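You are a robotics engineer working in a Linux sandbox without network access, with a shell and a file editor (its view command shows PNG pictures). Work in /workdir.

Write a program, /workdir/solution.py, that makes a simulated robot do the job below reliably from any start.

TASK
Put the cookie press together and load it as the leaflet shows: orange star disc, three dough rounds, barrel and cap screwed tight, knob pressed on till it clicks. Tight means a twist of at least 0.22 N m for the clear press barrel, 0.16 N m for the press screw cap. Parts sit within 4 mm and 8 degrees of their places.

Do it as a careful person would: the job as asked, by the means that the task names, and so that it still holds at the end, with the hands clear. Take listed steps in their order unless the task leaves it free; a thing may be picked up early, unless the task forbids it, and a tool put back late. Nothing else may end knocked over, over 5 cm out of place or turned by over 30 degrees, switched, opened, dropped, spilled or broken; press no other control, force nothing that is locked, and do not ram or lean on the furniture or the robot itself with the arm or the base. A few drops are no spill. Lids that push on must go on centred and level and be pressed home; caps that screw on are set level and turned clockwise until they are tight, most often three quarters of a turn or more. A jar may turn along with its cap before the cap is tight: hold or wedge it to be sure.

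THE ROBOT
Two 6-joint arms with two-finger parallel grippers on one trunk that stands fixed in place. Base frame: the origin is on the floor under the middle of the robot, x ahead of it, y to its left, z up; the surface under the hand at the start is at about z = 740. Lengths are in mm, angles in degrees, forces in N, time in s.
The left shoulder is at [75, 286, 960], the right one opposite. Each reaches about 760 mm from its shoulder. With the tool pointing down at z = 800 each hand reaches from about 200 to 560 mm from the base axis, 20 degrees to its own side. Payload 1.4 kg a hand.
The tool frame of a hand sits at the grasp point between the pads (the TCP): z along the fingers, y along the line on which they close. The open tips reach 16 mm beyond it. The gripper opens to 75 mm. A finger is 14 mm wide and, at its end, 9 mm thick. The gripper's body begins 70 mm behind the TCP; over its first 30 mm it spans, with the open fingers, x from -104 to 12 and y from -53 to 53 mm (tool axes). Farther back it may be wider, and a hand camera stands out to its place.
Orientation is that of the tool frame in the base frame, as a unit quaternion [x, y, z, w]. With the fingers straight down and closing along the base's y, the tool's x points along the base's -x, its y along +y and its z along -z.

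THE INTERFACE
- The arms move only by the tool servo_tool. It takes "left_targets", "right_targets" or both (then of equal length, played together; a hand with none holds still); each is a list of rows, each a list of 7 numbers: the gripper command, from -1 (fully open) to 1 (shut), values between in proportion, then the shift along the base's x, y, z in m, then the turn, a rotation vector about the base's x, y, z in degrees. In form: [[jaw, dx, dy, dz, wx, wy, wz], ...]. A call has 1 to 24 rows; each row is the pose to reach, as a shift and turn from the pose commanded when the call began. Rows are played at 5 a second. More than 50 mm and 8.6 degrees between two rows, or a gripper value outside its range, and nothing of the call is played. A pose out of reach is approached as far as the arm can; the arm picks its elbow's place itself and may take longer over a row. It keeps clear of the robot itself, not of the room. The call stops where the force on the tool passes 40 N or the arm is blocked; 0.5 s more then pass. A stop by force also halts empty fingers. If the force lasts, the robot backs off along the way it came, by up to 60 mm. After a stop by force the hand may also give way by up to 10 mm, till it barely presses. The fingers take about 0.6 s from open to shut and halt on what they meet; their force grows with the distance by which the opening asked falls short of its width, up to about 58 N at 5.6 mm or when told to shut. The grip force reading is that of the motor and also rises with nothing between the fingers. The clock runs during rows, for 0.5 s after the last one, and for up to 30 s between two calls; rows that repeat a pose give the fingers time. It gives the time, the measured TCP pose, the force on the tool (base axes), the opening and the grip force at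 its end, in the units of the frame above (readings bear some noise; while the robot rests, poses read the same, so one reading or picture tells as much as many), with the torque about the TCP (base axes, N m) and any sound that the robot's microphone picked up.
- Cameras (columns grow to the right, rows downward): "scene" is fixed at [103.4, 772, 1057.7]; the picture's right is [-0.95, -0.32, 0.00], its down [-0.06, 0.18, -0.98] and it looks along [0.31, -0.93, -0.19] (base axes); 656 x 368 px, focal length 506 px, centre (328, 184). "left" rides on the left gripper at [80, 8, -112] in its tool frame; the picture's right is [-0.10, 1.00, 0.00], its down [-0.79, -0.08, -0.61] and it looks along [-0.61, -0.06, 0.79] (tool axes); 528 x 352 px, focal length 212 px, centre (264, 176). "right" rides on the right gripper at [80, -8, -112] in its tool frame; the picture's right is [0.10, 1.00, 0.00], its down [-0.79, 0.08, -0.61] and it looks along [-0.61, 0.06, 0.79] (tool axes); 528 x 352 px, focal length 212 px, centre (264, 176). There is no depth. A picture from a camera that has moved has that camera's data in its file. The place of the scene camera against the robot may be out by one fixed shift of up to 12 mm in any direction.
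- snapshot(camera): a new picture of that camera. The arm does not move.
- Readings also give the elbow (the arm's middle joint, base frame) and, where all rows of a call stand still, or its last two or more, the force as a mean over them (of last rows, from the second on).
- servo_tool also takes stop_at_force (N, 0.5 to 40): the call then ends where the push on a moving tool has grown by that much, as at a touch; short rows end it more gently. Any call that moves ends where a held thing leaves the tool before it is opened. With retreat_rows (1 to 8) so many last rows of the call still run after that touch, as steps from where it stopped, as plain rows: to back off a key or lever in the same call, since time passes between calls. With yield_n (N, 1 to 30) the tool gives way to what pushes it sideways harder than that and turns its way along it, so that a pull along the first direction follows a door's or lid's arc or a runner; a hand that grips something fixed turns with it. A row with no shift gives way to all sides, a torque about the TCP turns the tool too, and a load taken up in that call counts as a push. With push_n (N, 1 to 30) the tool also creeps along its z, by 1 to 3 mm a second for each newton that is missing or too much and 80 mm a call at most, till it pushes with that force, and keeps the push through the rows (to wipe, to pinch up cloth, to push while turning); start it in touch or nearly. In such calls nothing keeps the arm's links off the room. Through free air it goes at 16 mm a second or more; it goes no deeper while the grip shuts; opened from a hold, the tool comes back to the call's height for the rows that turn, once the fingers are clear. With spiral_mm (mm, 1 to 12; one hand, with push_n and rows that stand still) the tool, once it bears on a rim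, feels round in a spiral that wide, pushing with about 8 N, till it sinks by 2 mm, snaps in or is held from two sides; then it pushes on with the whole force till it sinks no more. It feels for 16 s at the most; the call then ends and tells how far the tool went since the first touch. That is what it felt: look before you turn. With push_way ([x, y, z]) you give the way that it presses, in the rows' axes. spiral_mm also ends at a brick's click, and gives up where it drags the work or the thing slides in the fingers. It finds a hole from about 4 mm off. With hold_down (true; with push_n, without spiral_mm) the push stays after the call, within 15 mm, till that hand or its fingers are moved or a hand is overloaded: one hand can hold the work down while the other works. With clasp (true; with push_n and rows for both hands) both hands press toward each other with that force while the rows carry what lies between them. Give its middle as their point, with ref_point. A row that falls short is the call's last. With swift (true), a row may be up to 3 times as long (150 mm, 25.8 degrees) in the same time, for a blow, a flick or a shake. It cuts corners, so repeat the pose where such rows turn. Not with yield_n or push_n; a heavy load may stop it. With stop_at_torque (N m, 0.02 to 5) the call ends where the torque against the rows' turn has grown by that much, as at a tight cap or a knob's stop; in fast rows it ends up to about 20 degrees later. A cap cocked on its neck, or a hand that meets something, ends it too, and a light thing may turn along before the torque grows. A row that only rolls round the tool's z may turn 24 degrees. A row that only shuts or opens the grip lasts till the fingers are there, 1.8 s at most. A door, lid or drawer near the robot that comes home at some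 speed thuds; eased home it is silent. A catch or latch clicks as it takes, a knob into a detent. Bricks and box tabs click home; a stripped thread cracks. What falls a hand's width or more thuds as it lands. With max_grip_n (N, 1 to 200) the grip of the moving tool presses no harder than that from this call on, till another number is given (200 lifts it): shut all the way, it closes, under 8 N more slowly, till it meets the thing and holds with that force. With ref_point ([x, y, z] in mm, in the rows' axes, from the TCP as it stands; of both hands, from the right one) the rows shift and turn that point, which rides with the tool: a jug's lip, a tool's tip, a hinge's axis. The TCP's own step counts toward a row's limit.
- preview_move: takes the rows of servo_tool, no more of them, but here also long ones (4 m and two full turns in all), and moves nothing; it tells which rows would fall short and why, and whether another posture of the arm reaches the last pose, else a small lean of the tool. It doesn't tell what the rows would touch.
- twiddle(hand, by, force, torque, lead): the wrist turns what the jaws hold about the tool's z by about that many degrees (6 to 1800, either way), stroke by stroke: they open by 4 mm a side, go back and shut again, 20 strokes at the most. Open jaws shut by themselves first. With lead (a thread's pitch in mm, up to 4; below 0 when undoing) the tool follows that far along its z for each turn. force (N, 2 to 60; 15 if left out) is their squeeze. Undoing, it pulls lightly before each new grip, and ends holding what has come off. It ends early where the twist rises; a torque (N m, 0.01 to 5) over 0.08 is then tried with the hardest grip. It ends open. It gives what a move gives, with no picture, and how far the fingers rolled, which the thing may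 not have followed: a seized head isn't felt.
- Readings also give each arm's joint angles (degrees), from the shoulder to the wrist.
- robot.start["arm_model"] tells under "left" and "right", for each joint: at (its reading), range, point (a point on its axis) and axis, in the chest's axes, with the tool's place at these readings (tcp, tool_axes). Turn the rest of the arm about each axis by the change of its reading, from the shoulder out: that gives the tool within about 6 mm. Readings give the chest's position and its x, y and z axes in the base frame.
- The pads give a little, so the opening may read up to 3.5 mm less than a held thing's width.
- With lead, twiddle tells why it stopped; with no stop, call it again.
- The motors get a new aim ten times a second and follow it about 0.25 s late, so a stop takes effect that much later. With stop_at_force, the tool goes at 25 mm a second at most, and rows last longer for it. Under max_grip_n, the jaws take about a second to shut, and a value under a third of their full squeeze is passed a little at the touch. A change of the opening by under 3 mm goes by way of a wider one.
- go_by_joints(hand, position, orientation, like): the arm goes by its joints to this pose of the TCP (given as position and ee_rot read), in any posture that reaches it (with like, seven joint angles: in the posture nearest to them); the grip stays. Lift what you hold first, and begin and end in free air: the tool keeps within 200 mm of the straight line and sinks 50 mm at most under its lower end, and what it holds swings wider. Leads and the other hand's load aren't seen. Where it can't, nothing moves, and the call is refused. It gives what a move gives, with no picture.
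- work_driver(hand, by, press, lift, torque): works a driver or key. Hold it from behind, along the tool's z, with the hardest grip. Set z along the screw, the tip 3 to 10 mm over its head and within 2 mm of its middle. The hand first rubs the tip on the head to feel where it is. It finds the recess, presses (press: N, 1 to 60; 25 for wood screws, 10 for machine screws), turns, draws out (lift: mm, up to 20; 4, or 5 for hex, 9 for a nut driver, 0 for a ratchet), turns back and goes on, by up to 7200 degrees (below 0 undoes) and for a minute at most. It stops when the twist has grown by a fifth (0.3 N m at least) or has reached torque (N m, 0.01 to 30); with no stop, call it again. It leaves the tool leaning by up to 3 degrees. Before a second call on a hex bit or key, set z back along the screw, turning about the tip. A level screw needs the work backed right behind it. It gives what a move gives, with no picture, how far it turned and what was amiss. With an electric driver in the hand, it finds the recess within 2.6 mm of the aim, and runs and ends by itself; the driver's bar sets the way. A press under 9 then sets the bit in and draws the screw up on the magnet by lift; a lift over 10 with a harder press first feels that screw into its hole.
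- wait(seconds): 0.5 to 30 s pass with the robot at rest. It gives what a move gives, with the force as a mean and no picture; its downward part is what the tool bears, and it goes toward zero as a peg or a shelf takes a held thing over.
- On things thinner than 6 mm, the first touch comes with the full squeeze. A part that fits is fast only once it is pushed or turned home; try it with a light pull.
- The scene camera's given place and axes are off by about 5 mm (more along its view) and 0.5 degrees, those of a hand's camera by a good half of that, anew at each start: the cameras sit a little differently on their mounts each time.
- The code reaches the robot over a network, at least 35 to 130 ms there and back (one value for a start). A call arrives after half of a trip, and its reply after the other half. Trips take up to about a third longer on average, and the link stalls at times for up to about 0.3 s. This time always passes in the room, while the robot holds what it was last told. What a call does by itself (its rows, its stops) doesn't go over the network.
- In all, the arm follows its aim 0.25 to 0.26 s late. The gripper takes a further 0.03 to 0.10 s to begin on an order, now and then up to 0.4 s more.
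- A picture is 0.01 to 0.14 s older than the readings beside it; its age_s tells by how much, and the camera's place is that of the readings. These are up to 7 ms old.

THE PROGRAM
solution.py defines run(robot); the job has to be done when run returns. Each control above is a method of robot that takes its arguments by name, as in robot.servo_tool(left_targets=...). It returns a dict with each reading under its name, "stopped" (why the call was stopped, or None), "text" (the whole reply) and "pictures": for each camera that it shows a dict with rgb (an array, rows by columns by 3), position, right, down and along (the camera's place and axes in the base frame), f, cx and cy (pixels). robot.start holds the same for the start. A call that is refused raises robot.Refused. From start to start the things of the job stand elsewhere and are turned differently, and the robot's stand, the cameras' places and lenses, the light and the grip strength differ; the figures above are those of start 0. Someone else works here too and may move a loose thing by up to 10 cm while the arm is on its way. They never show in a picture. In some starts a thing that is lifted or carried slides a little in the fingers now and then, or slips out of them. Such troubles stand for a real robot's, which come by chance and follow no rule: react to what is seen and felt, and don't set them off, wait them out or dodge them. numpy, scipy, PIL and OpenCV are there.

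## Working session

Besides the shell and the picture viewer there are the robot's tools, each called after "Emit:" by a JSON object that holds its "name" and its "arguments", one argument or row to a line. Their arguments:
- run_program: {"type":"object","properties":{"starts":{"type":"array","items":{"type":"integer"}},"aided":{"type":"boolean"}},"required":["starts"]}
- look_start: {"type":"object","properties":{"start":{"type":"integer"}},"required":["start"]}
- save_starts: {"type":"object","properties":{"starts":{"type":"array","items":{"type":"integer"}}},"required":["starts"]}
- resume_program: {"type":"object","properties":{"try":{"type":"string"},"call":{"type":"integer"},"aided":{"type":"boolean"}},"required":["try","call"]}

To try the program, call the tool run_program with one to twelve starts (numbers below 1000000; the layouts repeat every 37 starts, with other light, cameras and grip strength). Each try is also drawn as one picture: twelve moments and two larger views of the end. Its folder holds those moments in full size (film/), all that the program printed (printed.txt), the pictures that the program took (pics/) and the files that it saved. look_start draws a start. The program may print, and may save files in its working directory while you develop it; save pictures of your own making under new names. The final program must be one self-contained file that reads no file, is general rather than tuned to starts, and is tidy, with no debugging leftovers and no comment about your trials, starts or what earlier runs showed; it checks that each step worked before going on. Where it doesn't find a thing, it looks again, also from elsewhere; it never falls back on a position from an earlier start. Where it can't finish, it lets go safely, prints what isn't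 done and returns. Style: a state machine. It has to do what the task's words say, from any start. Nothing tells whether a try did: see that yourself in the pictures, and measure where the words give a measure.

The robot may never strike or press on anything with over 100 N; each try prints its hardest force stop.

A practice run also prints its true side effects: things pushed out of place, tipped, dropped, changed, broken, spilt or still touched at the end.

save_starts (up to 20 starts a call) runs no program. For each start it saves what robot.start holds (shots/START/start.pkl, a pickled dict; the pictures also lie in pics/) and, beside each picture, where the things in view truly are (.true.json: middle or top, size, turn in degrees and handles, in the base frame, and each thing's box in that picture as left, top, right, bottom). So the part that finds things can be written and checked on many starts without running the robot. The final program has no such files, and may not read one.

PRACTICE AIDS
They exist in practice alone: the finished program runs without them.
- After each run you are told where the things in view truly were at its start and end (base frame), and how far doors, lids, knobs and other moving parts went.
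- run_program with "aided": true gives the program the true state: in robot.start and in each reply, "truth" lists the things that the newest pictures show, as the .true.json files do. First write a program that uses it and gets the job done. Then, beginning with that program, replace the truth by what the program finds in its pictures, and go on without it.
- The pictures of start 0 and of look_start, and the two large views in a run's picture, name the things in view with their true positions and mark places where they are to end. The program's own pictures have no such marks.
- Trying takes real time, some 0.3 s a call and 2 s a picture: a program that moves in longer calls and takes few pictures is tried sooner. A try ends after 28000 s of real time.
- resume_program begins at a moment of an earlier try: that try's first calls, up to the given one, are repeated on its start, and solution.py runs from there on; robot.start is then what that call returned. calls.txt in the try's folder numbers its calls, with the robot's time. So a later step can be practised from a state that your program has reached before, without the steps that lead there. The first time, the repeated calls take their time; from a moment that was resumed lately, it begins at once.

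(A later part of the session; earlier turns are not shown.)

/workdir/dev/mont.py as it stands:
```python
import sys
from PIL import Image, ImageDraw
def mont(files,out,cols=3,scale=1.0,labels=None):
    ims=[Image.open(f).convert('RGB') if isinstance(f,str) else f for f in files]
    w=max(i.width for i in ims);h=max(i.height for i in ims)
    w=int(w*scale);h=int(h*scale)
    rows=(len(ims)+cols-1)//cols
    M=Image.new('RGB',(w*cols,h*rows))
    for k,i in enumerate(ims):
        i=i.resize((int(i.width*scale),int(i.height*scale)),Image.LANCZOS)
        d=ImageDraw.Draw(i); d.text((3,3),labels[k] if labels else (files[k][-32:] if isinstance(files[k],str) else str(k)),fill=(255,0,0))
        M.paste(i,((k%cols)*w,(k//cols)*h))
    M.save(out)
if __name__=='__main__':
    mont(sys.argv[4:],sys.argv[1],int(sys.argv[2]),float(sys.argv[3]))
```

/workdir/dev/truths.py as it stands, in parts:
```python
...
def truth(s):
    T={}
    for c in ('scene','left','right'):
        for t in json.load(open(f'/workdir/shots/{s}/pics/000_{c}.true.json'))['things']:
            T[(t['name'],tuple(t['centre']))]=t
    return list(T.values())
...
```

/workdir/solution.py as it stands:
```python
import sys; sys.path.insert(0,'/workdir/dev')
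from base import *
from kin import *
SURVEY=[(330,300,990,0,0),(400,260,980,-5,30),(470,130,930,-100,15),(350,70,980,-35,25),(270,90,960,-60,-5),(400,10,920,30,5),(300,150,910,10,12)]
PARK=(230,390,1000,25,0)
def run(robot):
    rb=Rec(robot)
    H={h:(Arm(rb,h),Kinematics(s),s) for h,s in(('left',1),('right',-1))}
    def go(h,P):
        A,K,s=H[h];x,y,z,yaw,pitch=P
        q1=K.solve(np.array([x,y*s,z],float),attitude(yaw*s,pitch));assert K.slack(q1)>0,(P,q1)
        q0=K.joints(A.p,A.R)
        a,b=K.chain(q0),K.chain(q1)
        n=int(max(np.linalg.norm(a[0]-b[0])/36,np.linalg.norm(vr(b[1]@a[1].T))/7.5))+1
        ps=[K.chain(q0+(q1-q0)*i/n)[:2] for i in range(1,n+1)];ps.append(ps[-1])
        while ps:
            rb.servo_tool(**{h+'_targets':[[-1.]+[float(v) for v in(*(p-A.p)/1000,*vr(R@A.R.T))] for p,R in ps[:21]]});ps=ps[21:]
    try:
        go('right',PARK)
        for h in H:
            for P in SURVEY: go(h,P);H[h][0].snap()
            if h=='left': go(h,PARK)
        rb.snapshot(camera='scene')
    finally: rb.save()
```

```bash
cd /workdir; cat dev/truths.py; cat dev/fing0.py | head -30; cat dev/xarm.py; ls runs; python3 dev/truths.py | cut -c1-260 | head -45
```

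```text
import json,glob,pickle
import numpy as np
def truth(s):
    T={}
    for c in ('scene','left','right'):
        for t in json.load(open(f'/workdir/shots/{s}/pics/000_{c}.true.json'))['things']:
            T[(t['name'],tuple(t['centre']))]=t
    return list(T.values())
if __name__=='__main__':
  short={'press foot ring':'ring','orange star disc':'disc','cocoa dough round':'co','vanilla dough round':'va','press plunger':'pl','clear press barrel':'bar','press screw cap':'cap','red press knob':'knob','small white board':'board','wooden disc rest':'rest'}
  for s in range(40):
    T=truth(s)
    o=[]
    for n,k in short.items():
        for t in T:
            if t['name']==n: o.append(f"{k}({t['centre'][0]:.0f},{t['centre'][1]:.0f},{t['foot_top_z'][0]:.0f}"+(f",y{t['yaw']:.0f}" if k in('board','rest') else '')+(f" T{t['tilt']}" if t['tilt'] else '')+")")
    print(s,' '.join(o))
  print({t['name'] for s in range(40) for t in truth(s)})
from cal0 import *
from scipy.ndimage import map_coordinates
D=[pickle.load(open(f'/workdir/shots/{s}/start.pkl','rb')) for s in range(40)]
MT={}
for h in('left','right'):
    P=[];Rs=[]
    for d in D:
        p=d['pictures'][h];R=Rot.from_quat(d[h+'_ee_rot']).as_matrix()
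        P.append(R.T@(p['position']-d[h+'_position']));Rs.append(R.T@np.array([p['right'],p['down'],p['along']]).T)
    MT[h]=(np.mean(P,0),Rot.from_matrix(Rs).mean().as_matrix())
    if __name__=='__main__': print(h,MT[h][0],np.array2string(MT[h][1].T,precision=4), np.mean([d[h+'_gripper_width'] for d in D]))
if __name__=='__main__':
  for h in MT:
    G=np.array([np.log(d['pictures'][h]['rgb'].astype(float).mean(2)+10) for d in D]).mean(0)
    pc,Rc=MT[h]
    # rectify onto plane x=8 and plane y=+-37.5
    ys,zs=np.meshgrid(np.arange(-70,70,.2),np.arange(25,-75,-.2))
    uv=proj(np.stack([8+0*ys,ys,zs],-1),pc,Rc)-.5
    a=map_coordinates(G,[uv[...,1],uv[...,0]],order=1)
    o=[a]
    for y in(-37.5,37.5):
        xs,zs=np.meshgrid(np.arange(-80,20,.2),np.arange(25,-75,-.2));uv=proj(np.stack([xs,y+0*xs,zs],-1),pc,Rc)-.5
        o.append(map_coordinates(G,[uv[...,1],uv[...,0]],order=1))
    im=np.clip((np.hstack(o)-3.2)/2.2*255,0,255).astype(np.uint8);im=cv2.cvtColor(im,cv2.COLOR_GRAY2BGR)
    im[25::50,:]=im[25::50,:]//2+[0,0,100];im[:,::50]=im[:,::50]//2+[0,0,100]
    cv2.imwrite(f'/workdir/tmp/f_{h}.png',im)
  cv2.imwrite('/workdir/tmp/m.png',np.vstack([cv2.imread(f'/workdir/tmp/f_{h}.png') for h in MT]))
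from base import *
from kin import *
CAL=pickle.load(open('/workdir/tmp/cal.pkl','rb'))
class XArm(Arm):
    def __init__(s,rb,h,start=0):
        super().__init__(rb,h);s.K=Kinematics(1 if h=='left' else -1);s.K.errors,s.mp,s.mR=CAL[start,h]
        s.jaw=1 if rb.last[h+'_gripper_force']>5 else 1-s.w/37.5
        s.jaw=float(np.clip(s.jaw,-1,1))
    def true(s): return s.K.true_pose(s.K.joints(s.p,s.R))
    def go(s,p,R=None,fine=0,**k):
        if R is None: R=s.true()[1]
        q=s.K.solve(np.array(p,float),R);assert s.K.slack(q)>0,(p,q)
        a,A,_=s.K.chain(q);k.setdefault('hold',1);r=s.to(a,A,**k)
        for i in range(fine):
            if np.linalg.norm(a-s.p)<.5: break
            r=s.to(a,A,hold=1)
        return r
    def look(s,at,dist,yaw,pitch,u=(0,-60)):
        R=tool(yaw,pitch);d=R@s.mR@np.array([u[0]/211.8,u[1]/211.8,1]);d/=np.linalg.norm(d)
        return np.array(at)-d*dist-R@s.mp,R
    def az(s,p): return math.degrees(math.atan2(p[1]-s.K.base[1],p[0]-60))
    def tell(s,tag=''):
        p,R=s.true();l=s.rb.last
        print(f"{len(s.rb.log)-1} t{l['t']} {tag} {s.h[0]} p{p} z{np.degrees(R[:2,2])} yaw{math.degrees(math.atan2(-R[0,1],R[1,1])):.1f} F{s.F} T{np.array2string(s.T,precision=2)} w{s.w} g{l[s.h+'_gripper_force']}",l['stopped'] or '',{k:v for k,v in l.items() if k not in KNOWN and 'allow' not in k} or '')
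def tr(r,*names):
    print('   ',' | '.join(f"{t['name'].split()[-2][:4]}{t['name'].split()[-1][:3]} {[int(x) for x in t['centre']]} y{t['yaw']:.0f} t{t['tilt']} z{t['foot_top_z'][0]:.0f}-{t['foot_top_z'][1]:.0f}" for n in names for t in things(r,n)))
def cen(r,n,k=0,near=None):
    T=things(r,n)
    if near is not None: T=sorted(T,key=lambda t:np.linalg.norm(np.array(t['centre'][:2])-near[:2]))
    return np.array(T[k]['centre'])
002_start1
004_start0
005_start0
005_start5
006_start0
007_start0
008_start0
009_start0
010_start0
011_start0
012_start0
013_start0
014_start0
015_start0
016_start0
017_start0
018_start1
018_start13
018_start2
018_start21
018_start3
018_start4
018_start7
018_start9
0 ring(264,-4,740) disc(335,92,758) co(421,-8,740) co(279,-217,740) va(561,133,740) pl(548,-55,740) bar(401,-227,740) cap(539,-134,740) knob(364,168,740) board(363,-136,740,y-90) rest(335,92,740,y-90)
1 ring(346,-60,740) disc(356,92,758) co(277,-237,739 T12) co(452,-15,740) va(268,4,740) pl(419,244,740) bar(507,-277,740) cap(554,-149,740) knob(587,148,740) board(363,-186,740,y-90) rest(356,92,740,y-91)
2 ring(522,28,740) disc(558,171,758) co(410,-169,740) co(435,88,740) va(499,-175,740) pl(744,221,740) bar(676,58,740) cap(745,-153,740) knob(490,244,740) board(563,-86,740,y-90) rest(558,171,740,y-90)
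3 ring(365,-30,740) disc(504,82,758) co(377,-202,746) co(473,-230,746) va(690,-89,740) pl(446,-62,740) bar(624,-262,740) cap(603,-53,740) knob(693,60,740) board(456,-191,740,y-109) rest(504,82,740,y-101)
4 ring(505,-165,740) disc(299,96,758) co(461,-71,740) co(214,-50,740) va(309,-210,738 T11) pl(361,-13,740) bar(363,198,740) cap(515,47,740) knob(505,168,740) board(306,-158,740,y-86) rest(299,96,740,y-86)
5 ring(434,-35,740) disc(393,116,758) co(337,-139,746) co(487,-149,746) va(385,-240,740) pl(572,40,740) bar(314,22,740) cap(611,-176,740) knob(499,281,740) board(437,-139,740,y-87) rest(393,116,740,y-87)
6 ring(416,-41,740) disc(368,114,758) co(293,-53,740) co(339,219,740) va(432,-221,740) pl(499,13,740) bar(534,-218,740) cap(548,-107,740) knob(594,198,740) rest(368,114,740,y-90)
7 ring(542,-117,740) disc(328,76,758) co(272,-275,739 T13) co(363,-78,740) va(298,-196,746) pl(508,5,740) bar(503,82,740) cap(488,-241,740) knob(241,-114,740) board(292,-220,740,y-78)
8 ring(373,22,740) disc(368,164,758) co(348,-170,740) co(241,-112,738 T13) va(532,210,740) pl(562,-65,740) bar(523,-151,740) cap(253,22,740) knob(459,32,740) board(363,-86,740,y-90)
9 ring(624,-19,740) disc(418,14,758) co(500,-147,740) co(532,-320,740) va(373,-182,739 T11) pl(553,160,740) bar(394,-112,740) cap(635,-178,740) knob(503,85,740) board(413,-236,740,y-90)
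10 ring(358,-42,740) disc(486,68,758) co(537,-259,740) co(441,-95,740) va(507,-119,738 T15) pl(618,-54,740) bar(657,-117,740) cap(624,-201,740) knob(547,-30,740) board(437,-167,740,y-89)
11 ring(357,-200,740) disc(415,55,758) co(271,-58,738 T11) co(607,10,740) va(260,-175,740) pl(257,109,740) bar(470,169,740) cap(523,-177,740) knob(580,89,740) board(398,-51,740,y-78) rest(415,55,740,y-90)
12 ring(264,87,740) disc(384,217,758) co(304,-41,739 T11) co(529,50,740) va(606,32,740) pl(531,330,740) bar(552,186,740) cap(434,80,740) knob(409,336,740) rest(384,217,740,y-93)
13 ring(509,322,740) disc(467,201,758) co(476,-114,740) co(626,171,740) va(431,-7,746) pl(515,114,740) bar(426,94,740) cap(686,-106,740) knob(689,344,740) board(504,-15,740,y-100) rest(467,201,740,y-84)
14 ring(548,-141,740) disc(476,-50,758) co(572,-323,740) co(559,-261,739 T18) va(369,-128,740) pl(441,-316,740) bar(653,31,740) cap(673,-245,740) knob(548,81,740) board(445,-234,740,y-91) rest(476,-50,740,y-92)
15 ring(510,-19,740) disc(294,49,758) co(530,-269,740) co(239,-277,740) va(203,-80,740) pl(280,-104,740) bar(410,146,740) cap(539,-147,740) knob(383,-88,740) board(313,-186,740,y-90) rest(294,49,740,y-84)
16 ring(540,170,740) disc(355,202,758) co(423,-21,746) co(265,75,740) va(332,64,740) pl(403,297,740) bar(562,65,740) cap(362,-119,740) knob(429,93,740) board(363,-36,740,y-90) rest(355,202,740,y-99)
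17 ring(269,-75,740) disc(393,61,758) co(235,-244,739 T12) co(383,-87,740) va(350,-271,740) pl(526,-221,740) bar(564,188,740) cap(558,-50,740) knob(455,161,740) board(334,-193,740,y-90) rest(393,61,740,y-84)
18 ring(458,268,740) disc(474,115,758) co(377,-138,739 T12) co(369,15,740) va(636,51,740) pl(631,-124,740) bar(608,317,740) cap(548,-181,740) knob(497,43,740) rest(474,115,740,y-91)
19 ring(487,123,740) disc(433,204,758) co(478,28,746) co(383,-36,739 T13) va(307,14,739 T12) pl(542,-123,740) bar(485,307,740) cap(625,11,740) knob(609,181,740) rest(433,204,740,y-88)
20 ring(463,9,740) disc(418,105,758) co(441,-204,740) co(362,237,740) va(464,-86,738 T13) pl(647,41,740) bar(352,-28,740) cap(657,-155,740) knob(433,176,740) rest(418,105,740,y-91)
21 ring(275,280,740) disc(367,180,758) co(532,-94,740) co(340,41,740) va(251,-82,736 T21) pl(551,182,740) bar(210,84,740) cap(451,54,740) knob(530,80,740) rest(367,180,740,y-85)
22 ring(406,-183,740) disc(537,179,758) co(643,-79,740) co(408,-89,746) va(325,-85,738 T11) pl(401,71,740) bar(507,58,740) cap(609,60,740) knob(675,-146,740) board(451,-84,740,y-93)
23 ring(285,-76,740) disc(344,69,758) co(243,-272,740) co(508,117,740) va(455,-104,740) pl(582,-72,740) bar(362,242,740) cap(528,-254,740) knob(355,0,740) board(363,-186,740,y-90) rest(344,69,740,y-89)
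24 ring(336,-45,740) disc(485,126,758) co(528,-218,740) co(299,-214,740) va(645,88,740) pl(413,-215,740) bar(507,-22,740) cap(623,-187,740) knob(629,-77,740) board(413,-136,740,y-90) rest(485,126,740,y-104)
25 ring(376,-89,740) disc(422,44,758) co(492,-56,740) co(500,-212,746) va(597,-249,740) pl(605,-73,740) bar(481,160,740) cap(620,-151,740) knob(630,139,740) rest(422,44,740,y-81)
26 ring(376,24,740) disc(383,138,758) co(235,39,740) co(279,-127,738 T12) va(539,66,740) pl(564,155,740) bar(378,314,740) cap(573,-56,740) knob(456,218,740) board(349,-79,740,y-92) rest(383,138,740,y-86)
27 ring(596,-136,740) disc(494,77,758) co(291,-104,738 T12) co(354,-225,740) va(384,-32,740) pl(580,-51,740) bar(468,178,740) cap(503,-265,740) knob(320,-3,740) board(415,-127,740,y-86) rest(494,77,740,y-88)
28 ring(541,-35,740) disc(369,182,758) co(415,-133,740) co(361,-4,746) va(284,57,740) pl(509,-118,740) bar(339,-133,740) cap(573,143,740) knob(557,328,740) board(352,-37,740,y-85)
29 ring(318,-229,740) disc(337,121,758) co(339,-79,746) co(240,205,740) va(540,-177,740) pl(546,-26,740) bar(283,21,740) cap(444,8,740) knob(419,262,740) board(382,-112,740,y-101) rest(337,121,740,y-86)
30 ring(295,42,740) disc(350,138,758) co(495,39,740) co(281,-49,746) va(397,10,740) pl(353,-175,740) bar(462,219,740) cap(560,-140,740) knob(562,60,740) board(363,-86,740,y-90) rest(350,138,740,y-88)
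31 ring(230,14,740) disc(366,166,758) co(354,90,740) co(560,-163,740) va(523,39,740) pl(336,20,740) bar(427,71,740) cap(415,-184,740) knob(496,272,740) board(363,-86,740,y-90) rest(366,166,740,y-90)
32 ring(330,-63,740) disc(361,92,758) co(257,-27,740) co(516,-68,740) va(322,-149,746) pl(517,-226,740) bar(348,-272,740) cap(421,-44,740) knob(586,23,740) board(363,-186,740,y-90) rest(361,92,740,y-88)
33 ring(401,-58,740) disc(421,99,758) co(312,-28,740) co(391,-154,746) va(621,-43,740) pl(569,-232,740) bar(581,-119,740) cap(647,-219,740) knob(485,-64,740) board(411,-188,740,y-103) rest(421,99,740,y-78)
34 ring(334,-105,740) disc(406,57,758) co(373,-329,740) co(542,-318,740) va(482,-143,740) pl(583,97,740) bar(567,-71,740) cap(585,-213,740) knob(385,-35,740) board(413,-236,740,y-90) rest(406,57,740,y-98)
35 ring(350,100,740) disc(338,216,758) co(452,-167,740) co(422,-90,746) va(216,-125,740) pl(402,-4,740) bar(492,114,740) cap(582,-44,740) knob(522,275,740) board(363,-86,740,y-90) rest(338,216,740,y-81)
36 ring(349,122,740) disc(368,214,758) co(244,131,740) co(243,-46,740) va(378,-2,746) pl(576,-75,740) bar(363,371,740) cap(477,-144,740) knob(555,265,740) board(415,-2,740,y-74) rest(368,214,740,y-90)
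37 ring(264,-4,740) disc(335,92,758) co(421,-8,740) co(279,-217,740) va(561,133,740) pl(548,-55,740) bar(401,-227,740) cap(539,-134,740) knob(364,168,740) board(363,-136,740,y-90) rest(335,92,740,y-90)
38 ring(346,-60,740) disc(356,92,758) co(277,-237,739 T12) co(452,-15,740) va(268,4,740) pl(419,244,740) bar(507,-277,740) cap(554,-149,740) knob(587,148,740) board(363,-186,740,y-90) rest(356,92,740,y-91)
39 ring(522,28,740) disc(558,171,758) co(410,-169,740) co(435,88,740) va(499,-175,740) pl(744,221,740) bar(676,58,740) cap(745,-153,740) knob(490,244,740) rest(558,171,740,y-90)
{'pink cookie mailer front wall', 'yellow flower disc', 'pink cookie mailer right inner wall', 'red divider strip', 'wooden disc rest', 'clear press barrel', 'vanilla dough round', 'clear gift box', 'press screw cap', 'press plunger', 'red press knob', 'pink c
```

View /workdir/start0/pics/000_scene.png

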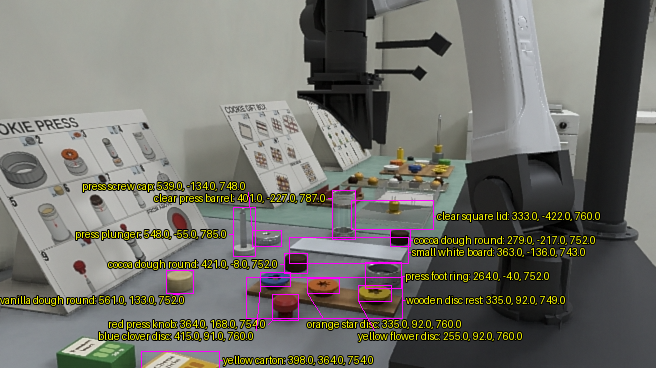

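```bash
cd /workdir; ls runs/018_start2 runs/018_start2/pics; python3 dev/mont.py tmp/m.png 3 1 $(ls runs/018_start2/pics/*.png | grep -v scene | head -9); ls shots | head -50 | tr '\n' ' '
```

```text
runs/018_start2:
calls.txt
film
film.png
log.pkl
pics
printed.txt
solution.py

runs/018_start2/pics:
000_left.json
000_left.png
000_right.json
000_right.png
000_scene.json
000_scene.png
003_left.json
003_left.png
006_left.json
006_left.png
008_left.json
008_left.png
011_left.json
011_left.png
013_left.json
013_left.png
016_left.json
016_left.png
018_left.json
018_left.png
022_right.json
022_right.png
024_right.json
024_right.png
027_right.json
027_right.png
029_right.json
029_right.png
031_right.json
031_right.png
034_right.json
034_right.png
036_right.json
036_right.png
037_scene.json
037_scene.png
0 1 10 11 12 13 14 15 16 17 18 19 2 20 21 22 23 24 25 26 27 28 29 3 30 31 32 33 34 35 36 37 38 39 4 5 6 7 8 9 
```

View /workdir/tmp/m.png

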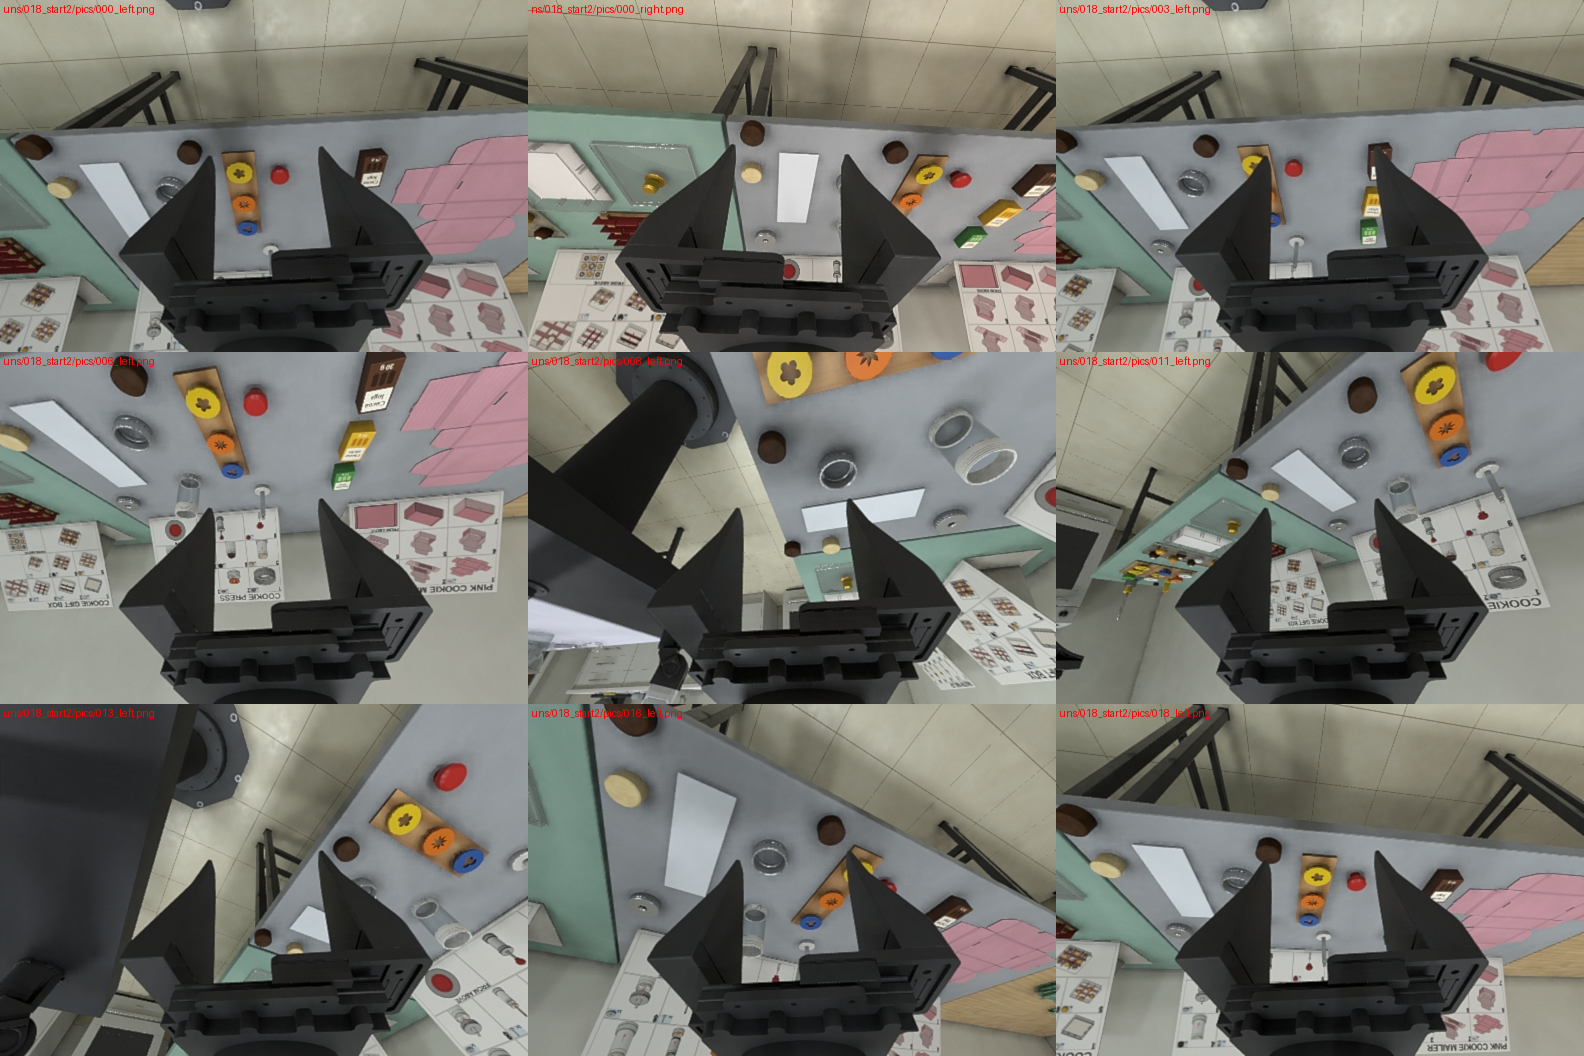

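```bash
cd /workdir; cat > tmp/near.py <<'E'
import sys; sys.path.insert(0,'dev')
from truths import *
parts=['press foot ring','cocoa dough round','vanilla dough round','press plunger','clear press barrel','press screw cap','red press knob']
import collections
R=collections.defaultdict(list)
for s in range(37):
    T=truth(s)
    for p in T:
        if p['name'] not in parts: continue
        for o in T:
            if o['name'] in parts or 'disc' in o['name'] and 'rest' not in o['name'] or 'board' in o['name']: continue
            d=np.array(p['centre'][:2])-o['centre'][:2];a=np.radians(o['yaw'])
            l=np.abs([d@[np.cos(a),np.sin(a)],d@[-np.sin(a),np.cos(a)]])-np.array(o['size'][:2])/2
            R[o['name']].append((round(float(np.linalg.norm(l.clip(0))-p['size'][0]/2)),s,p['name'].split()[-1],o['foot_top_z'][1]))
for k,v in sorted(R.items(),key=lambda kv:min(kv[1]))[:8]: print(k,sorted(v)[:5])
print([t for t in truth(0) if 'carton' in t['name'] or 'rest' in t['name']][:2])
E
python3 tmp/near.py; cut -c1-200 runs/016_start0/printed.txt | tail -42; sed -n 1,70p runs/016_start0/solution.py
```

```text
7 t450.6 grip r p[318.1 -50.5 857.8] z[-0.1  0. ] yaw70.1 F[-0.3 -0.4 -0.3] T[-0.01  0.04  0.01] w56.4 g57.5  
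    screcap [317, -50, 845] y-72 t0 z836-854 | footrin [317, -51, 752] y-143 t0 z740-764
8 t451.7 push r p[318.1 -50.2 857.3] z[0.2 0.2] yaw70.1 F[0.4 1.4 5.8] T[ 0.    0.15 -0.01] w56.4 g57.8  {'right_still pressing with': 10}
    screcap [317, -51, 845] y-71 t0 z836-854 | footrin [317, -51, 752] y-143 t0 z740-764
9 t452.9 push r p[318.2 -50.3 856.5] z[0.3 0.4] yaw70.0 F[ 1.7  3.2 12.9] T[-0.04  0.35 -0.01] w56.4 g57.7  {'right_still pressing with': 20}
    screcap [317, -51, 845] y-71 t1 z836-854 | footrin [317, -51, 752] y-143 t0 z740-764
10 t454.1 push r p[318.8 -49.9 855.1] z[0.8 0.8] yaw69.9 F[ 1.7  2.1 18.5] T[-0.07  0.41 -0.06] w56.6 g57.4  {'right_still pressing with': 30}
    screcap [317, -51, 845] y-71 t0 z836-853 | footrin [317, -50, 752] y-143 t0 z740-764
11 t455.2 push r p[318.3 -49.5 854.4] z[1.1 1.1] yaw69.9 F[-0.4  0.2 24.5] T[0.02 0.23 0.  ] w56.6 g57.7  {'right_still pressing with': 30}
    screcap [317, -50, 845] y-71 t0 z836-853 | footrin [317, -50, 752] y-143 t0 z740-764
12 t456.2 turn r p[318.8 -49.7 852.1] z[1.7 0.9] yaw66.1 F[-2.1 -1.1 25.2] T[ 0.2   0.17 -0.01] w55.6 g52.9  {'right_still pressing with': 30}
    screcap [317, -50, 845] y-71 t0 z836-853 | footrin [317, -50, 752] y-143 t0 z740-764
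13 t457.1 turn r p[318.9 -49.7 851.8] z[1.7 1.1] yaw63.4 F[-0.2  0.  28. ] T[-0.11  0.5   0.11] w55.6 g53.1  {'right_still pressing with': 30}
    screcap [317, -50, 845] y-74 t0 z836-853 | footrin [317, -50, 752] y-143 t0 z740-764
14 t458.1 turn r p[318.8 -49.7 851.5] z[1.7 1.1] yaw59.8 F[-0.8  0.4 28.1] T[-0.07  0.27  0.2 ] w55.6 g53.1  {'right_still pressing with': 30}
    screcap [317, -50, 845] y-77 t0 z836-853 | footrin [317, -50, 752] y-143 t0 z740-764
15 t459.1 turn r p[318.8 -49.9 851.3] z[2.  1.2] yaw56.0 F[-1.3 -0.1 28.3] T[-0.13  0.27  0.21] w55.6 g52.4  {'right_still pressing with': 30}
    screcap [317, -50, 845] y-81 t0 z836-853 | footrin [317, -50, 752] y-143 t0 z740-764
16 t460.0 turn r p[318.3 -50.8 850.4] z[1.9 1.3] yaw52.8 F[-0.1  0.1 29.7] T[-0.02  0.37  0.26] w55.5 g52.7  {'right_still pressing with': 30}
    screcap [317, -50, 845] y-84 t0 z836-853 | footrin [317, -50, 752] y-143 t0 z740-764
22 t466.8 grip r p[316.9 -50.  857.4] z[ 0.1 -0.1] yaw20.0 F[ 0.9  0.3 -0.1] T[0.07 0.03 0.  ] w55.2 g58.2  {'stops so far': '1, the hardest at 40 N'}
    screcap [317, -50, 845] y-84 t0 z836-853 | footrin [317, -50, 752] y-144 t0 z740-764
23 t467.9 push r p[316.9 -49.8 856.5] z[ 0.1 -0.1] yaw20.0 F[3.2 2.1 5.8] T[0.08 0.03 0.  ] w55.2 g57.6  {'right_still pressing with': 10, 'stops so far': '1, the hardest at 40 N'}
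    screcap [317, -50, 845] y-84 t0 z836-853 | footrin [317, -50, 752] y-144 t0 z740-764
24 t469.1 push r p[316.6 -50.1 856.1] z[0.3 0.2] yaw20.0 F[ 2.7  2.1 12. ] T[-0.28  0.21  0.  ] w55.2 g58.0  {'right_still pressing with': 20, 'stops so far': '1, the hardest at 40 N'}
    screcap [317, -50, 845] y-84 t0 z836-853 | footrin [317, -50, 752] y-144 t0 z740-764
25 t470.3 push r p[316.5 -49.8 855. ] z[0.7 0.4] yaw20.1 F[ 1.5  1.5 19.2] T[-0.52  0.09  0.  ] w55.2 g57.8  {'right_still pressing with': 30, 'stops so far': '1, the hardest at 40 N'}
    screcap [317, -50, 845] y-84 t0 z836-853 | footrin [317, -50, 752] y-144 t0 z740-764
26 t471.4 push r p[317.3 -50.5 854.4] z[1.  0.6] yaw20.0 F[-1.9 -1.2 25.5] T[-0.53  0.02 -0.02] w55.2 g58.0  {'right_still pressing with': 30, 'stops so far': '1, the hardest at 40 N'}
    screcap [317, -50, 845] y-84 t0 z836-853 | footrin [317, -50, 752] y-144 t0 z740-764
27 t472.4 turn r p[317.8 -50.8 854.1] z[1.4 0.8] yaw18.0 F[ 1.7  0.5 27.9] T[-0.53  0.14  0.38] w55.2 g58.1  {'right_still pressing with': 30, 'stops so far': '1, the hardest at 40 N'}
    screcap [317, -50, 845] y-86 t0 z836-853 | footrin [318, -50, 752] y-145 t0 z740-764
28 t473.4 turn r p[318.1 -50.3 853.7] z[1.7 1. ] yaw14.3 F[-2.  -2.5 27.4] T[-0.26 -0.25  0.23] w55.2 g57.9  {'right_still pressing with': 30, 'stops so far': '1, the hardest at 40 N'}
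    screcap [318, -50, 845] y-90 t0 z836-853 | footrin [318, -50, 752] y-148 t0 z740-764
29 t474.4 turn r p[318.  -50.5 853.1] z[1.8 1.1] yaw10.4 F[ 0.6 -1.3 28.7] T[-0.64  0.03  0.28] w55.2 g57.4  {'right_still pressing with': 30, 'stops so far': '1, the hardest at 40 N'}
    screcap [319, -50, 845] y-93 t0 z836-853 | footrin [319, -50, 752] y-150 t0 z740-764
30 t475.3 turn r p[318.2 -50.2 852.9] z[1.9 1. ] yaw6.4 F[-0.4 -1.5 31. ] T[-0.63 -0.04  0.29] w55.2 g57.5  {'right_still pressing with': 30, 'stops so far': '1, the hardest at 40 N'}
    screcap [319, -50, 845] y-97 t0 z836-853 | footrin [319, -50, 752] y-152 t0 z740-764
31 t476.3 turn r p[318.7 -49.7 852.6] z[1.9 1.3] yaw2.6 F[-0.5 -1.7 29. ] T[-0.59  0.08  0.27] w55.2 g58.0  {'right_still pressing with': 30, 'stops so far': '1, the hardest at 40 N'}
    screcap [320, -50, 845] y-101 t0 z836-853 | footrin [320, -49, 752] y-155 t0 z740-764
import sys; sys.path.insert(0,'/workdir/dev')
from xarm import *
def run(robot):
    rb=Rec(robot);L=XArm(rb,'left');R=XArm(rb,'right');R.jaw=1-72/37.5
    try:
        def show(t): R.tell(t);tr(rb.last,'cap','foot ring')
        c=cen(rb.snapshot(camera='right'),'foot ring')[:2]
        for y0 in (70,20):
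            R.grip(72)
            T=tool(y0)
            R.go([*c,R.true()[0][2]],T);R.go([*c,857],T,fine=2);R.grip(0);show('grip')
            for f in (10,20,30,30):
                R.rel(push_n=f,hold=2,hold_down=True);show('push')
            for j in range(5):
                R.rel([0,0,0],[0,0,-4],push_n=30,hold=1,hold_down=True);show('turn')
            c=cen(rb.last,'foot ring')[:2]
    finally: rb.save()Traceback (most recent call last):
  File "/workdir/tmp/near.py", line 12, in <module>
    d=np.array(p['centre'][:2])-o['centre'][:2];a=np.radians(o['yaw'])
                                                             ~^^^^^^^
KeyError: 'yaw'
```

```bash
cd /workdir; python3 -c "
import sys; sys.path.insert(0,'dev')
from truths import *
print([t for t in truth(0) if 'carton' in t['name'] or 'yaw' not in t][:3])"; sed -i "s/o\['yaw'\]/o.get('yaw',0)/" tmp/near.py; python3 tmp/near.py; grep -l "pitch\|80" runs/01[1-3]_start0/solution.py; cut -c1-170 runs/012_start0/printed.txt | tail -60
```

```text
[{'name': 'brown carton', 'centre': [288.0, 364.0, 754.0], 'size': [40.0, 72.0, 28.0], 'yaw': -86.0, 'tilt': 0, 'foot_top_z': [740.0, 768.0]}, {'name': 'yellow carton', 'centre': [398.0, 364.0, 754.0], 'size': [40.0, 72.0, 28.0], 'yaw': -95.0, 'tilt': 0, 'foot_top_z': [740.0, 768.0]}]
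runs/011_start0/solution.py
runs/012_start0/solution.py
runs/013_start0/solution.py
9 t260.0 grip cocoa r p[420.5  -7.4 770.6] z[3.9 3.1] yaw38.8 F[0.2 0.4 0.3] T[0.02 0.02 0.01] w0.0 g0.1  
Traceback (most recent call last):
  File "solution.py", line 18, in run
    load(R,'cocoa',(421,-8),39,5,770,910,15,60,11);leave(R,'cocoa')
    ~~~~^^^^^^^^^^^^^^^^^^^^^^^^^^^^^^^^^^^^^^^^^^
  File "solution.py", line 13, in load
    d=b-o['centre'];d[2]=foot-o['foot_top_z'][0];A.go(A.true()[0]+d,T,fine=3)
                                                 ~~~~^^^^^^^^^^^^^^^^^^^^^^^^
  File "/workdir/dev/xarm.py", line 12, in go
    q=s.K.solve(np.array(p,float),R);assert s.K.slack(q)>0,(p,q)
                                            ^^^^^^^^^^^^^^
AssertionError: (array([ 297.7,  -40.6, 1106.2]), None)Traceback (most recent call last):
  File "/workdir/tmp/near.py", line 13, in <module>
    l=np.abs([d@[np.cos(a),np.sin(a)],d@[-np.sin(a),np.cos(a)]])-np.array(o['size'][:2])/2
                                                                          ~^^^^^^^^
KeyError: 'size'
```

```bash
cd /workdir; sed -i "s/            if o\['name'\] in parts/            if 'size' not in o or o['name'] in parts/" tmp/near.py; python3 tmp/near.py;  grep -v "^    " runs/011_start0/printed.txt| cut -c1-150 | tail -42; tail -32 runs/011_start0/solution.py
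```

```text
wooden disc rest [(21, 23, 'knob', 758.0), (23, 13, 'round', 758.0), (23, 20, 'knob', 758.0), (23, 30, 'barrel', 758.0), (24, 18, 'knob', 758.0)]
yellow carton [(27, 1, 'plunger', 768.0), (31, 23, 'barrel', 768.0), (44, 5, 'knob', 768.0), (52, 36, 'barrel', 768.0), (57, 26, 'barrel', 768.0)]
brown carton [(42, 23, 'barrel', 768.0), (60, 36, 'barrel', 768.0), (74, 26, 'barrel', 768.0), (87, 1, 'plunger', 768.0), (88, 20, 'round', 768.0)]
clear square lid [(52, 27, 'cap', 780.0), (78, 5, 'round', 780.0), (82, 18, 'cap', 780.0), (86, 0, 'barrel', 780.0), (88, 34, 'round', 780.0)]
green carton [(62, 29, 'knob', 768.0), (86, 17, 'barrel', 768.0), (98, 23, 'barrel', 768.0), (99, 11, 'barrel', 768.0), (99, 26, 'barrel', 768.0)]
red divider strip [(207, 19, 'plunger', 772.0), (208, 19, 'plunger', 772.0), (211, 6, 'round', 772.0), (212, 24, 'round', 772.0), (217, 6, 'barrel', 772.0)]
clear gift box [(283, 18, 'cap', 776.0), (301, 6, 'round', 776.0), (307, 19, 'plunger', 776.0), (317, 20, 'round', 776.0), (321, 6, 'barrel', 776.0)]
[{'name': 'wooden disc rest', 'centre': [335.0, 92.0, 749.0], 'size': [60.0, 230.0, 18.0], 'yaw': -90.0, 'tilt': 0, 'foot_top_z': [740.0, 758.0], 'box': [397, 8, 528, 168]}, {'name': 'brown carton', 'centre': [288.0, 364.0, 754.0], 'size': [40.0, 72.0, 28.0], 'yaw': -86.0, 'tilt': 0, 'foot_top_z': [740.0, 768.0]}]
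1 t174.0  r p[ 369.5 -100.6  923.9] z[-0.1 -0.3] yaw66.0 F[ 2.9  1.9 -0.1] T[-0.03  0.03  0.02] w46.4 g58.3  
8 t184.0 down r p[300.7 -41.  843.9] z[0.  0.1] yaw44.7 F[-0.9 -0.4 -1. ] T[-0.03  0.01  0.  ] w46.4 g58.1 stopped in row 4 (right hand): the force on
20 t197.5 grip cocoa r p[ 279.7 -216.9  769.7] z[-0.   0.2] yaw20.4 F[0.4 1.1 0.6] T[0.02 0.   0.02] w38.4 g11.7  
30 t207.2 above r p[303.  -39.  881.4] z[-0.1  0.1] yaw47.3 F[-0.8 -1.3 -0.3] T[-0.02  0.   -0.02] w38.4 g11.3  
32 t208.2 in r p[303.5 -38.6 881.4] z[-0.1  0.3] yaw47.3 F[ 2.4  2.5 -0.5] T[-0.04  0.   -0.02] w38.4 g11.8 stopped in row 2 (right hand): the force o
34 t209.4 open r p[303.9 -39.2 881.1] z[-0.1  0.3] yaw47.3 F[0.8 1.  0.9] T[ 0.02  0.01 -0.01] w48.4 g0.1  {'heard': 'thud'}
46 t225.0 grip vanilla l p[558.2 133.5 765.9] z[18.1 -5.9] yaw-18.0 F[-2.   0.5  0.2] T[-0.01 -0.02 -0.01] w38.7 g12.0  
59 t238.3 above l p[300.6 -35.1 876.8] z[ 11.2 -15.8] yaw-54.8 F[ 0.  -0.6 -0.6] T[-0.04  0.05 -0.02] w38.7 g12.8  
61 t239.9 in l p[301.9 -37.5 873.7] z[ 11.6 -16.2] yaw-54.8 F[ 0.2 -0.4  0.8] T[0.04 0.01 0.01] w38.7 g12.3  
63 t241.1 open l p[302.1 -37.7 873.3] z[ 11.6 -16.4] yaw-54.8 F[ 0.7 -0.8  0.6] T[ 0.03  0.04 -0.02] w48.5 g0.1  
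Traceback (most recent call last):
  File "solution.py", line 24, in run
  File "solution.py", line 12, in load
  File "/workdir/dev/xarm.py", line 12, in go
AssertionError: ([421, -8, 930], array([38.4, 59.4, 25.7, 90.3, 88.6,  1.6]))
import sys; sys.path.insert(0,'/workdir/dev')
from xarm import *
def run(robot):
    rb=Rec(robot);L=XArm(rb,'left');R=XArm(rb,'right')
    try:
        R.rel(w=[0,0,7],hold=2);R.tell();L.grip(75);tr(rb.last,'barrel','ring')
        p,T=L.true();L.go(p-T[:,2]*60);L.go([300,250,930],tool(-10,20))
        site=np.array([300,-40.]);T=tool(45)
        R.go([*site,900],T);R.go([*site,850],T,fine=1);R.rel([0,0,-15],stop_at_force=4,step=3);R.tell('down');R.grip(70);R.rel([0,0,60]);r=rb.snapshot(camera='right');tr(r,'barrel','ring')
        def load(A,name,c,yaw,pitch,zt,lift,force,opening,depth):
            T=tool(yaw,pitch);A.grip(opening)
            A.go([*c,930],T);A.go([*c,zt+30],T,fine=1);A.go([*c,zt],T,fine=2);A.snap();A.grip(0,max_grip_n=force);A.tell('grip '+name)
            A.go([*c,lift],T);T=tool(A.az(site),pitch);A.go([*site,lift],T,fine=1)
            for k in range(2):
                r=rb.snapshot(camera=A.h);b=cen(r,'barrel');o=sorted(things(r,name),key=lambda t:-t['centre'][2])[0]
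                d=b-o['centre'];d[2]=851-o['foot_top_z'][0];A.go(A.true()[0]+d,T,fine=3)
            A.tell('above');tr(rb.snapshot(camera=A.h),name,'barrel')
            A.rel([0,0,-depth],step=2,stop_at_force=4);A.tell('in');tr(rb.snapshot(camera=A.h),name,'barrel')
            A.grip(A.w+10);A.tell('open');A.go(np.r_[A.true()[0][:2],945],T);tr(rb.snapshot(camera=A.h),name,'barrel')
        load(R,'cocoa',(279,-217),20,0,770,910,15,60,11)
        R.go([300,-300,940],tool(0))
        load(L,'vanilla',(561,133),-18,20,768,910,15,60,9)
        L.go([300,250,930],tool(-10,20))
        load(R,'cocoa',(421,-8),39,5,770,910,15,60,11)
        load(R,'plunger',(548,-55),27,25,808,940,40,35,12)
    finally: rb.save()
```

```bash
cd /workdir; grep -v "^    " runs/010_start0/printed.txt| cut -c1-150 | tail -40; tail -32 runs/010_start0/solution.py
```

```text
3 t152.2 grip r p[250.8 -34.9 843.6] z[0.1 0.2] yaw70.1 F[ 0.9 -0.4  0.1] T[-0.01  0.01 -0.02] w46.5 g58.7  
7 t156.8 lifted r p[370.5 -99.2 924.6] z[-0.1  0.1] yaw67.9 F[-0.5  0.1 -1. ] T[-0.03  0.01  0.01] w46.5 g57.6  
12 t163.0 pre l p[326.2 -41.4 844.5] z[ 34.6 -44.5] yaw-52.2 F[0.2 0.2 0.6] T[0.01 0.01 0.02] w74.5 g0.1  
17 t167.2 at ring l p[366.2 -92.3 834.5] z[ 34.6 -44.6] yaw-52.1 F[-0.2 -0.6 -0.8] T[-0.02 -0.04 -0.01] w74.5 g0.1  
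19 t169.3 grip l p[367.  -91.6 834.4] z[ 34.8 -44.4] yaw-51.9 F[ 0.3 -0.3  1.3] T[ 0.01 -0.09  0.07] w57.0 g21.4  
19 t169.3  r p[370.2 -99.7 924.7] z[-0.2 -0. ] yaw67.8 F[ 0.1 -0.1 -0.4] T[-0.01  0.03 -0.01] w46.5 g58.1  
22 t170.5 turn r p[ 369.2 -100.8  924.7] z[-0.4 -0.1] yaw66.8 F[-0.2  0.1 -1.5] T[ 0.   -0.06  0.26] w46.5 g58.3  
23 t171.7 turn r p[ 367.8 -101.9  925. ] z[-0.6 -0.5] yaw65.3 F[-0.6 -0.6 -0.4] T[-0.03 -0.07  0.42] w46.5 g57.2  
24 t172.9 turn r p[ 366.2 -102.6  925.1] z[-0.8 -0.7] yaw63.5 F[-3.6 -1.7 -0.6] T[-0.02 -0.34  0.68] w46.5 g57.7  
25 t174.0 turn r p[ 365.3 -102.5  925.1] z[-0.8 -0.8] yaw61.8 F[-3.4 -0.6 -1.8] T[-0.08 -0.4   0.88] w46.5 g57.6  
26 t175.2 turn r p[ 363.8 -102.1  924.9] z[-1.  -1.1] yaw59.6 F[-4.3 -1.6 -1.8] T[-0.05 -0.55  1.  ] w46.5 g58.0  
27 t176.3 turn r p[ 363.3 -101.7  924.6] z[-1.1 -1.3] yaw57.6 F[-5.5 -0.4 -2.4] T[-0.05 -0.69  1.09] w46.5 g58.2  
28 t177.5 turn r p[ 362.5 -100.6  923.6] z[-1. -1.] yaw54.7 F[-4.1  0.7 -2.5] T[ 0.01 -0.78  1.17] w46.5 g58.2  
29 t178.7 turn r p[362.6 -99.  923.5] z[-0.8 -0.9] yaw51.4 F[-4.2  0.3 -1.9] T[ 0.08 -0.91  1.1 ] w46.5 g57.6  
30 t179.8 turn r p[361.2 -98.4 923.3] z[-0.7 -0.9] yaw48.8 F[-6.8 -0.8 -3.9] T[ 0.1  -0.99  1.16] w46.5 g57.9  
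31 t181.0 turn r p[360.6 -99.  923.5] z[-0.8 -1. ] yaw46.1 F[-4.2  0.6 -1.9] T[ 0.06 -0.96  1.19] w46.5 g58.0  
32 t182.2 turn r p[ 359.9 -100.5  923.4] z[-1. -1.] yaw43.3 F[-3.9  0.3 -1.8] T[ 0.05 -0.98  1.21] w46.5 g58.2  
33 t183.3 turn r p[ 359.4 -101.5  923.5] z[-1.3 -1. ] yaw41.5 F[-4.7  1.3 -2.2] T[ 0.14 -0.8   1.35] w46.5 g57.6  
34 t184.5 turn r p[ 357.9 -101.8  922.9] z[-1.5 -1.1] yaw39.9 F[-4.   1.7 -1.6] T[ 0.18 -1.    1.63] w46.5 g58.3  
35 t185.6 turn r p[ 356.  -102.7  923.2] z[-1.7 -1.4] yaw38.1 F[-5.4  0.7 -2.1] T[ 0.18 -1.08  1.8 ] w46.5 g57.6  
import sys; sys.path.insert(0,'/workdir/dev')
from xarm import *
def run(robot):
    rb=Rec(robot);L=XArm(rb,'left');R=XArm(rb,'right')
    def S(): 
        r=rb.last;tr(r,'barrel','ring');return things(r,'barrel')[0],things(r,'ring')[0]
    try:
        b,g=S()
        c=np.array(b['centre'][:2])+[1,-1]
        R.go([*c,843],tool(70),fine=1,turn=8);R.grip(0);R.tell('grip')
        R.rel([0,0,80]);c=np.array([370,-100.]);az=L.az(c)
        R.go([*c,925],tool(az+180-60),fine=2);R.tell('lifted');rb.snapshot(camera='right');b,g=S()
        g=np.array(g['centre']);T=tool(az,80);d=T[:,2]
        L.grip(75);L.go([330,200,900],tool(-20,30));L.go(g-d*70,T,fine=1);L.tell('pre');L.snap()
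        L.go(g-d*5,T,fine=3);L.tell('at ring');L.snap();L.grip(0);L.tell('grip');R.tell();rb.snapshot(camera='scene');R.snap();S()
        for k in range(14):
            r=R.rel(w=[0,0,-3],hold=2);R.tell('turn');b,g=S();print('      rel',(b['yaw']-g['yaw']+180)%360-180,L.F,L.T)
    finally: rb.save()
```

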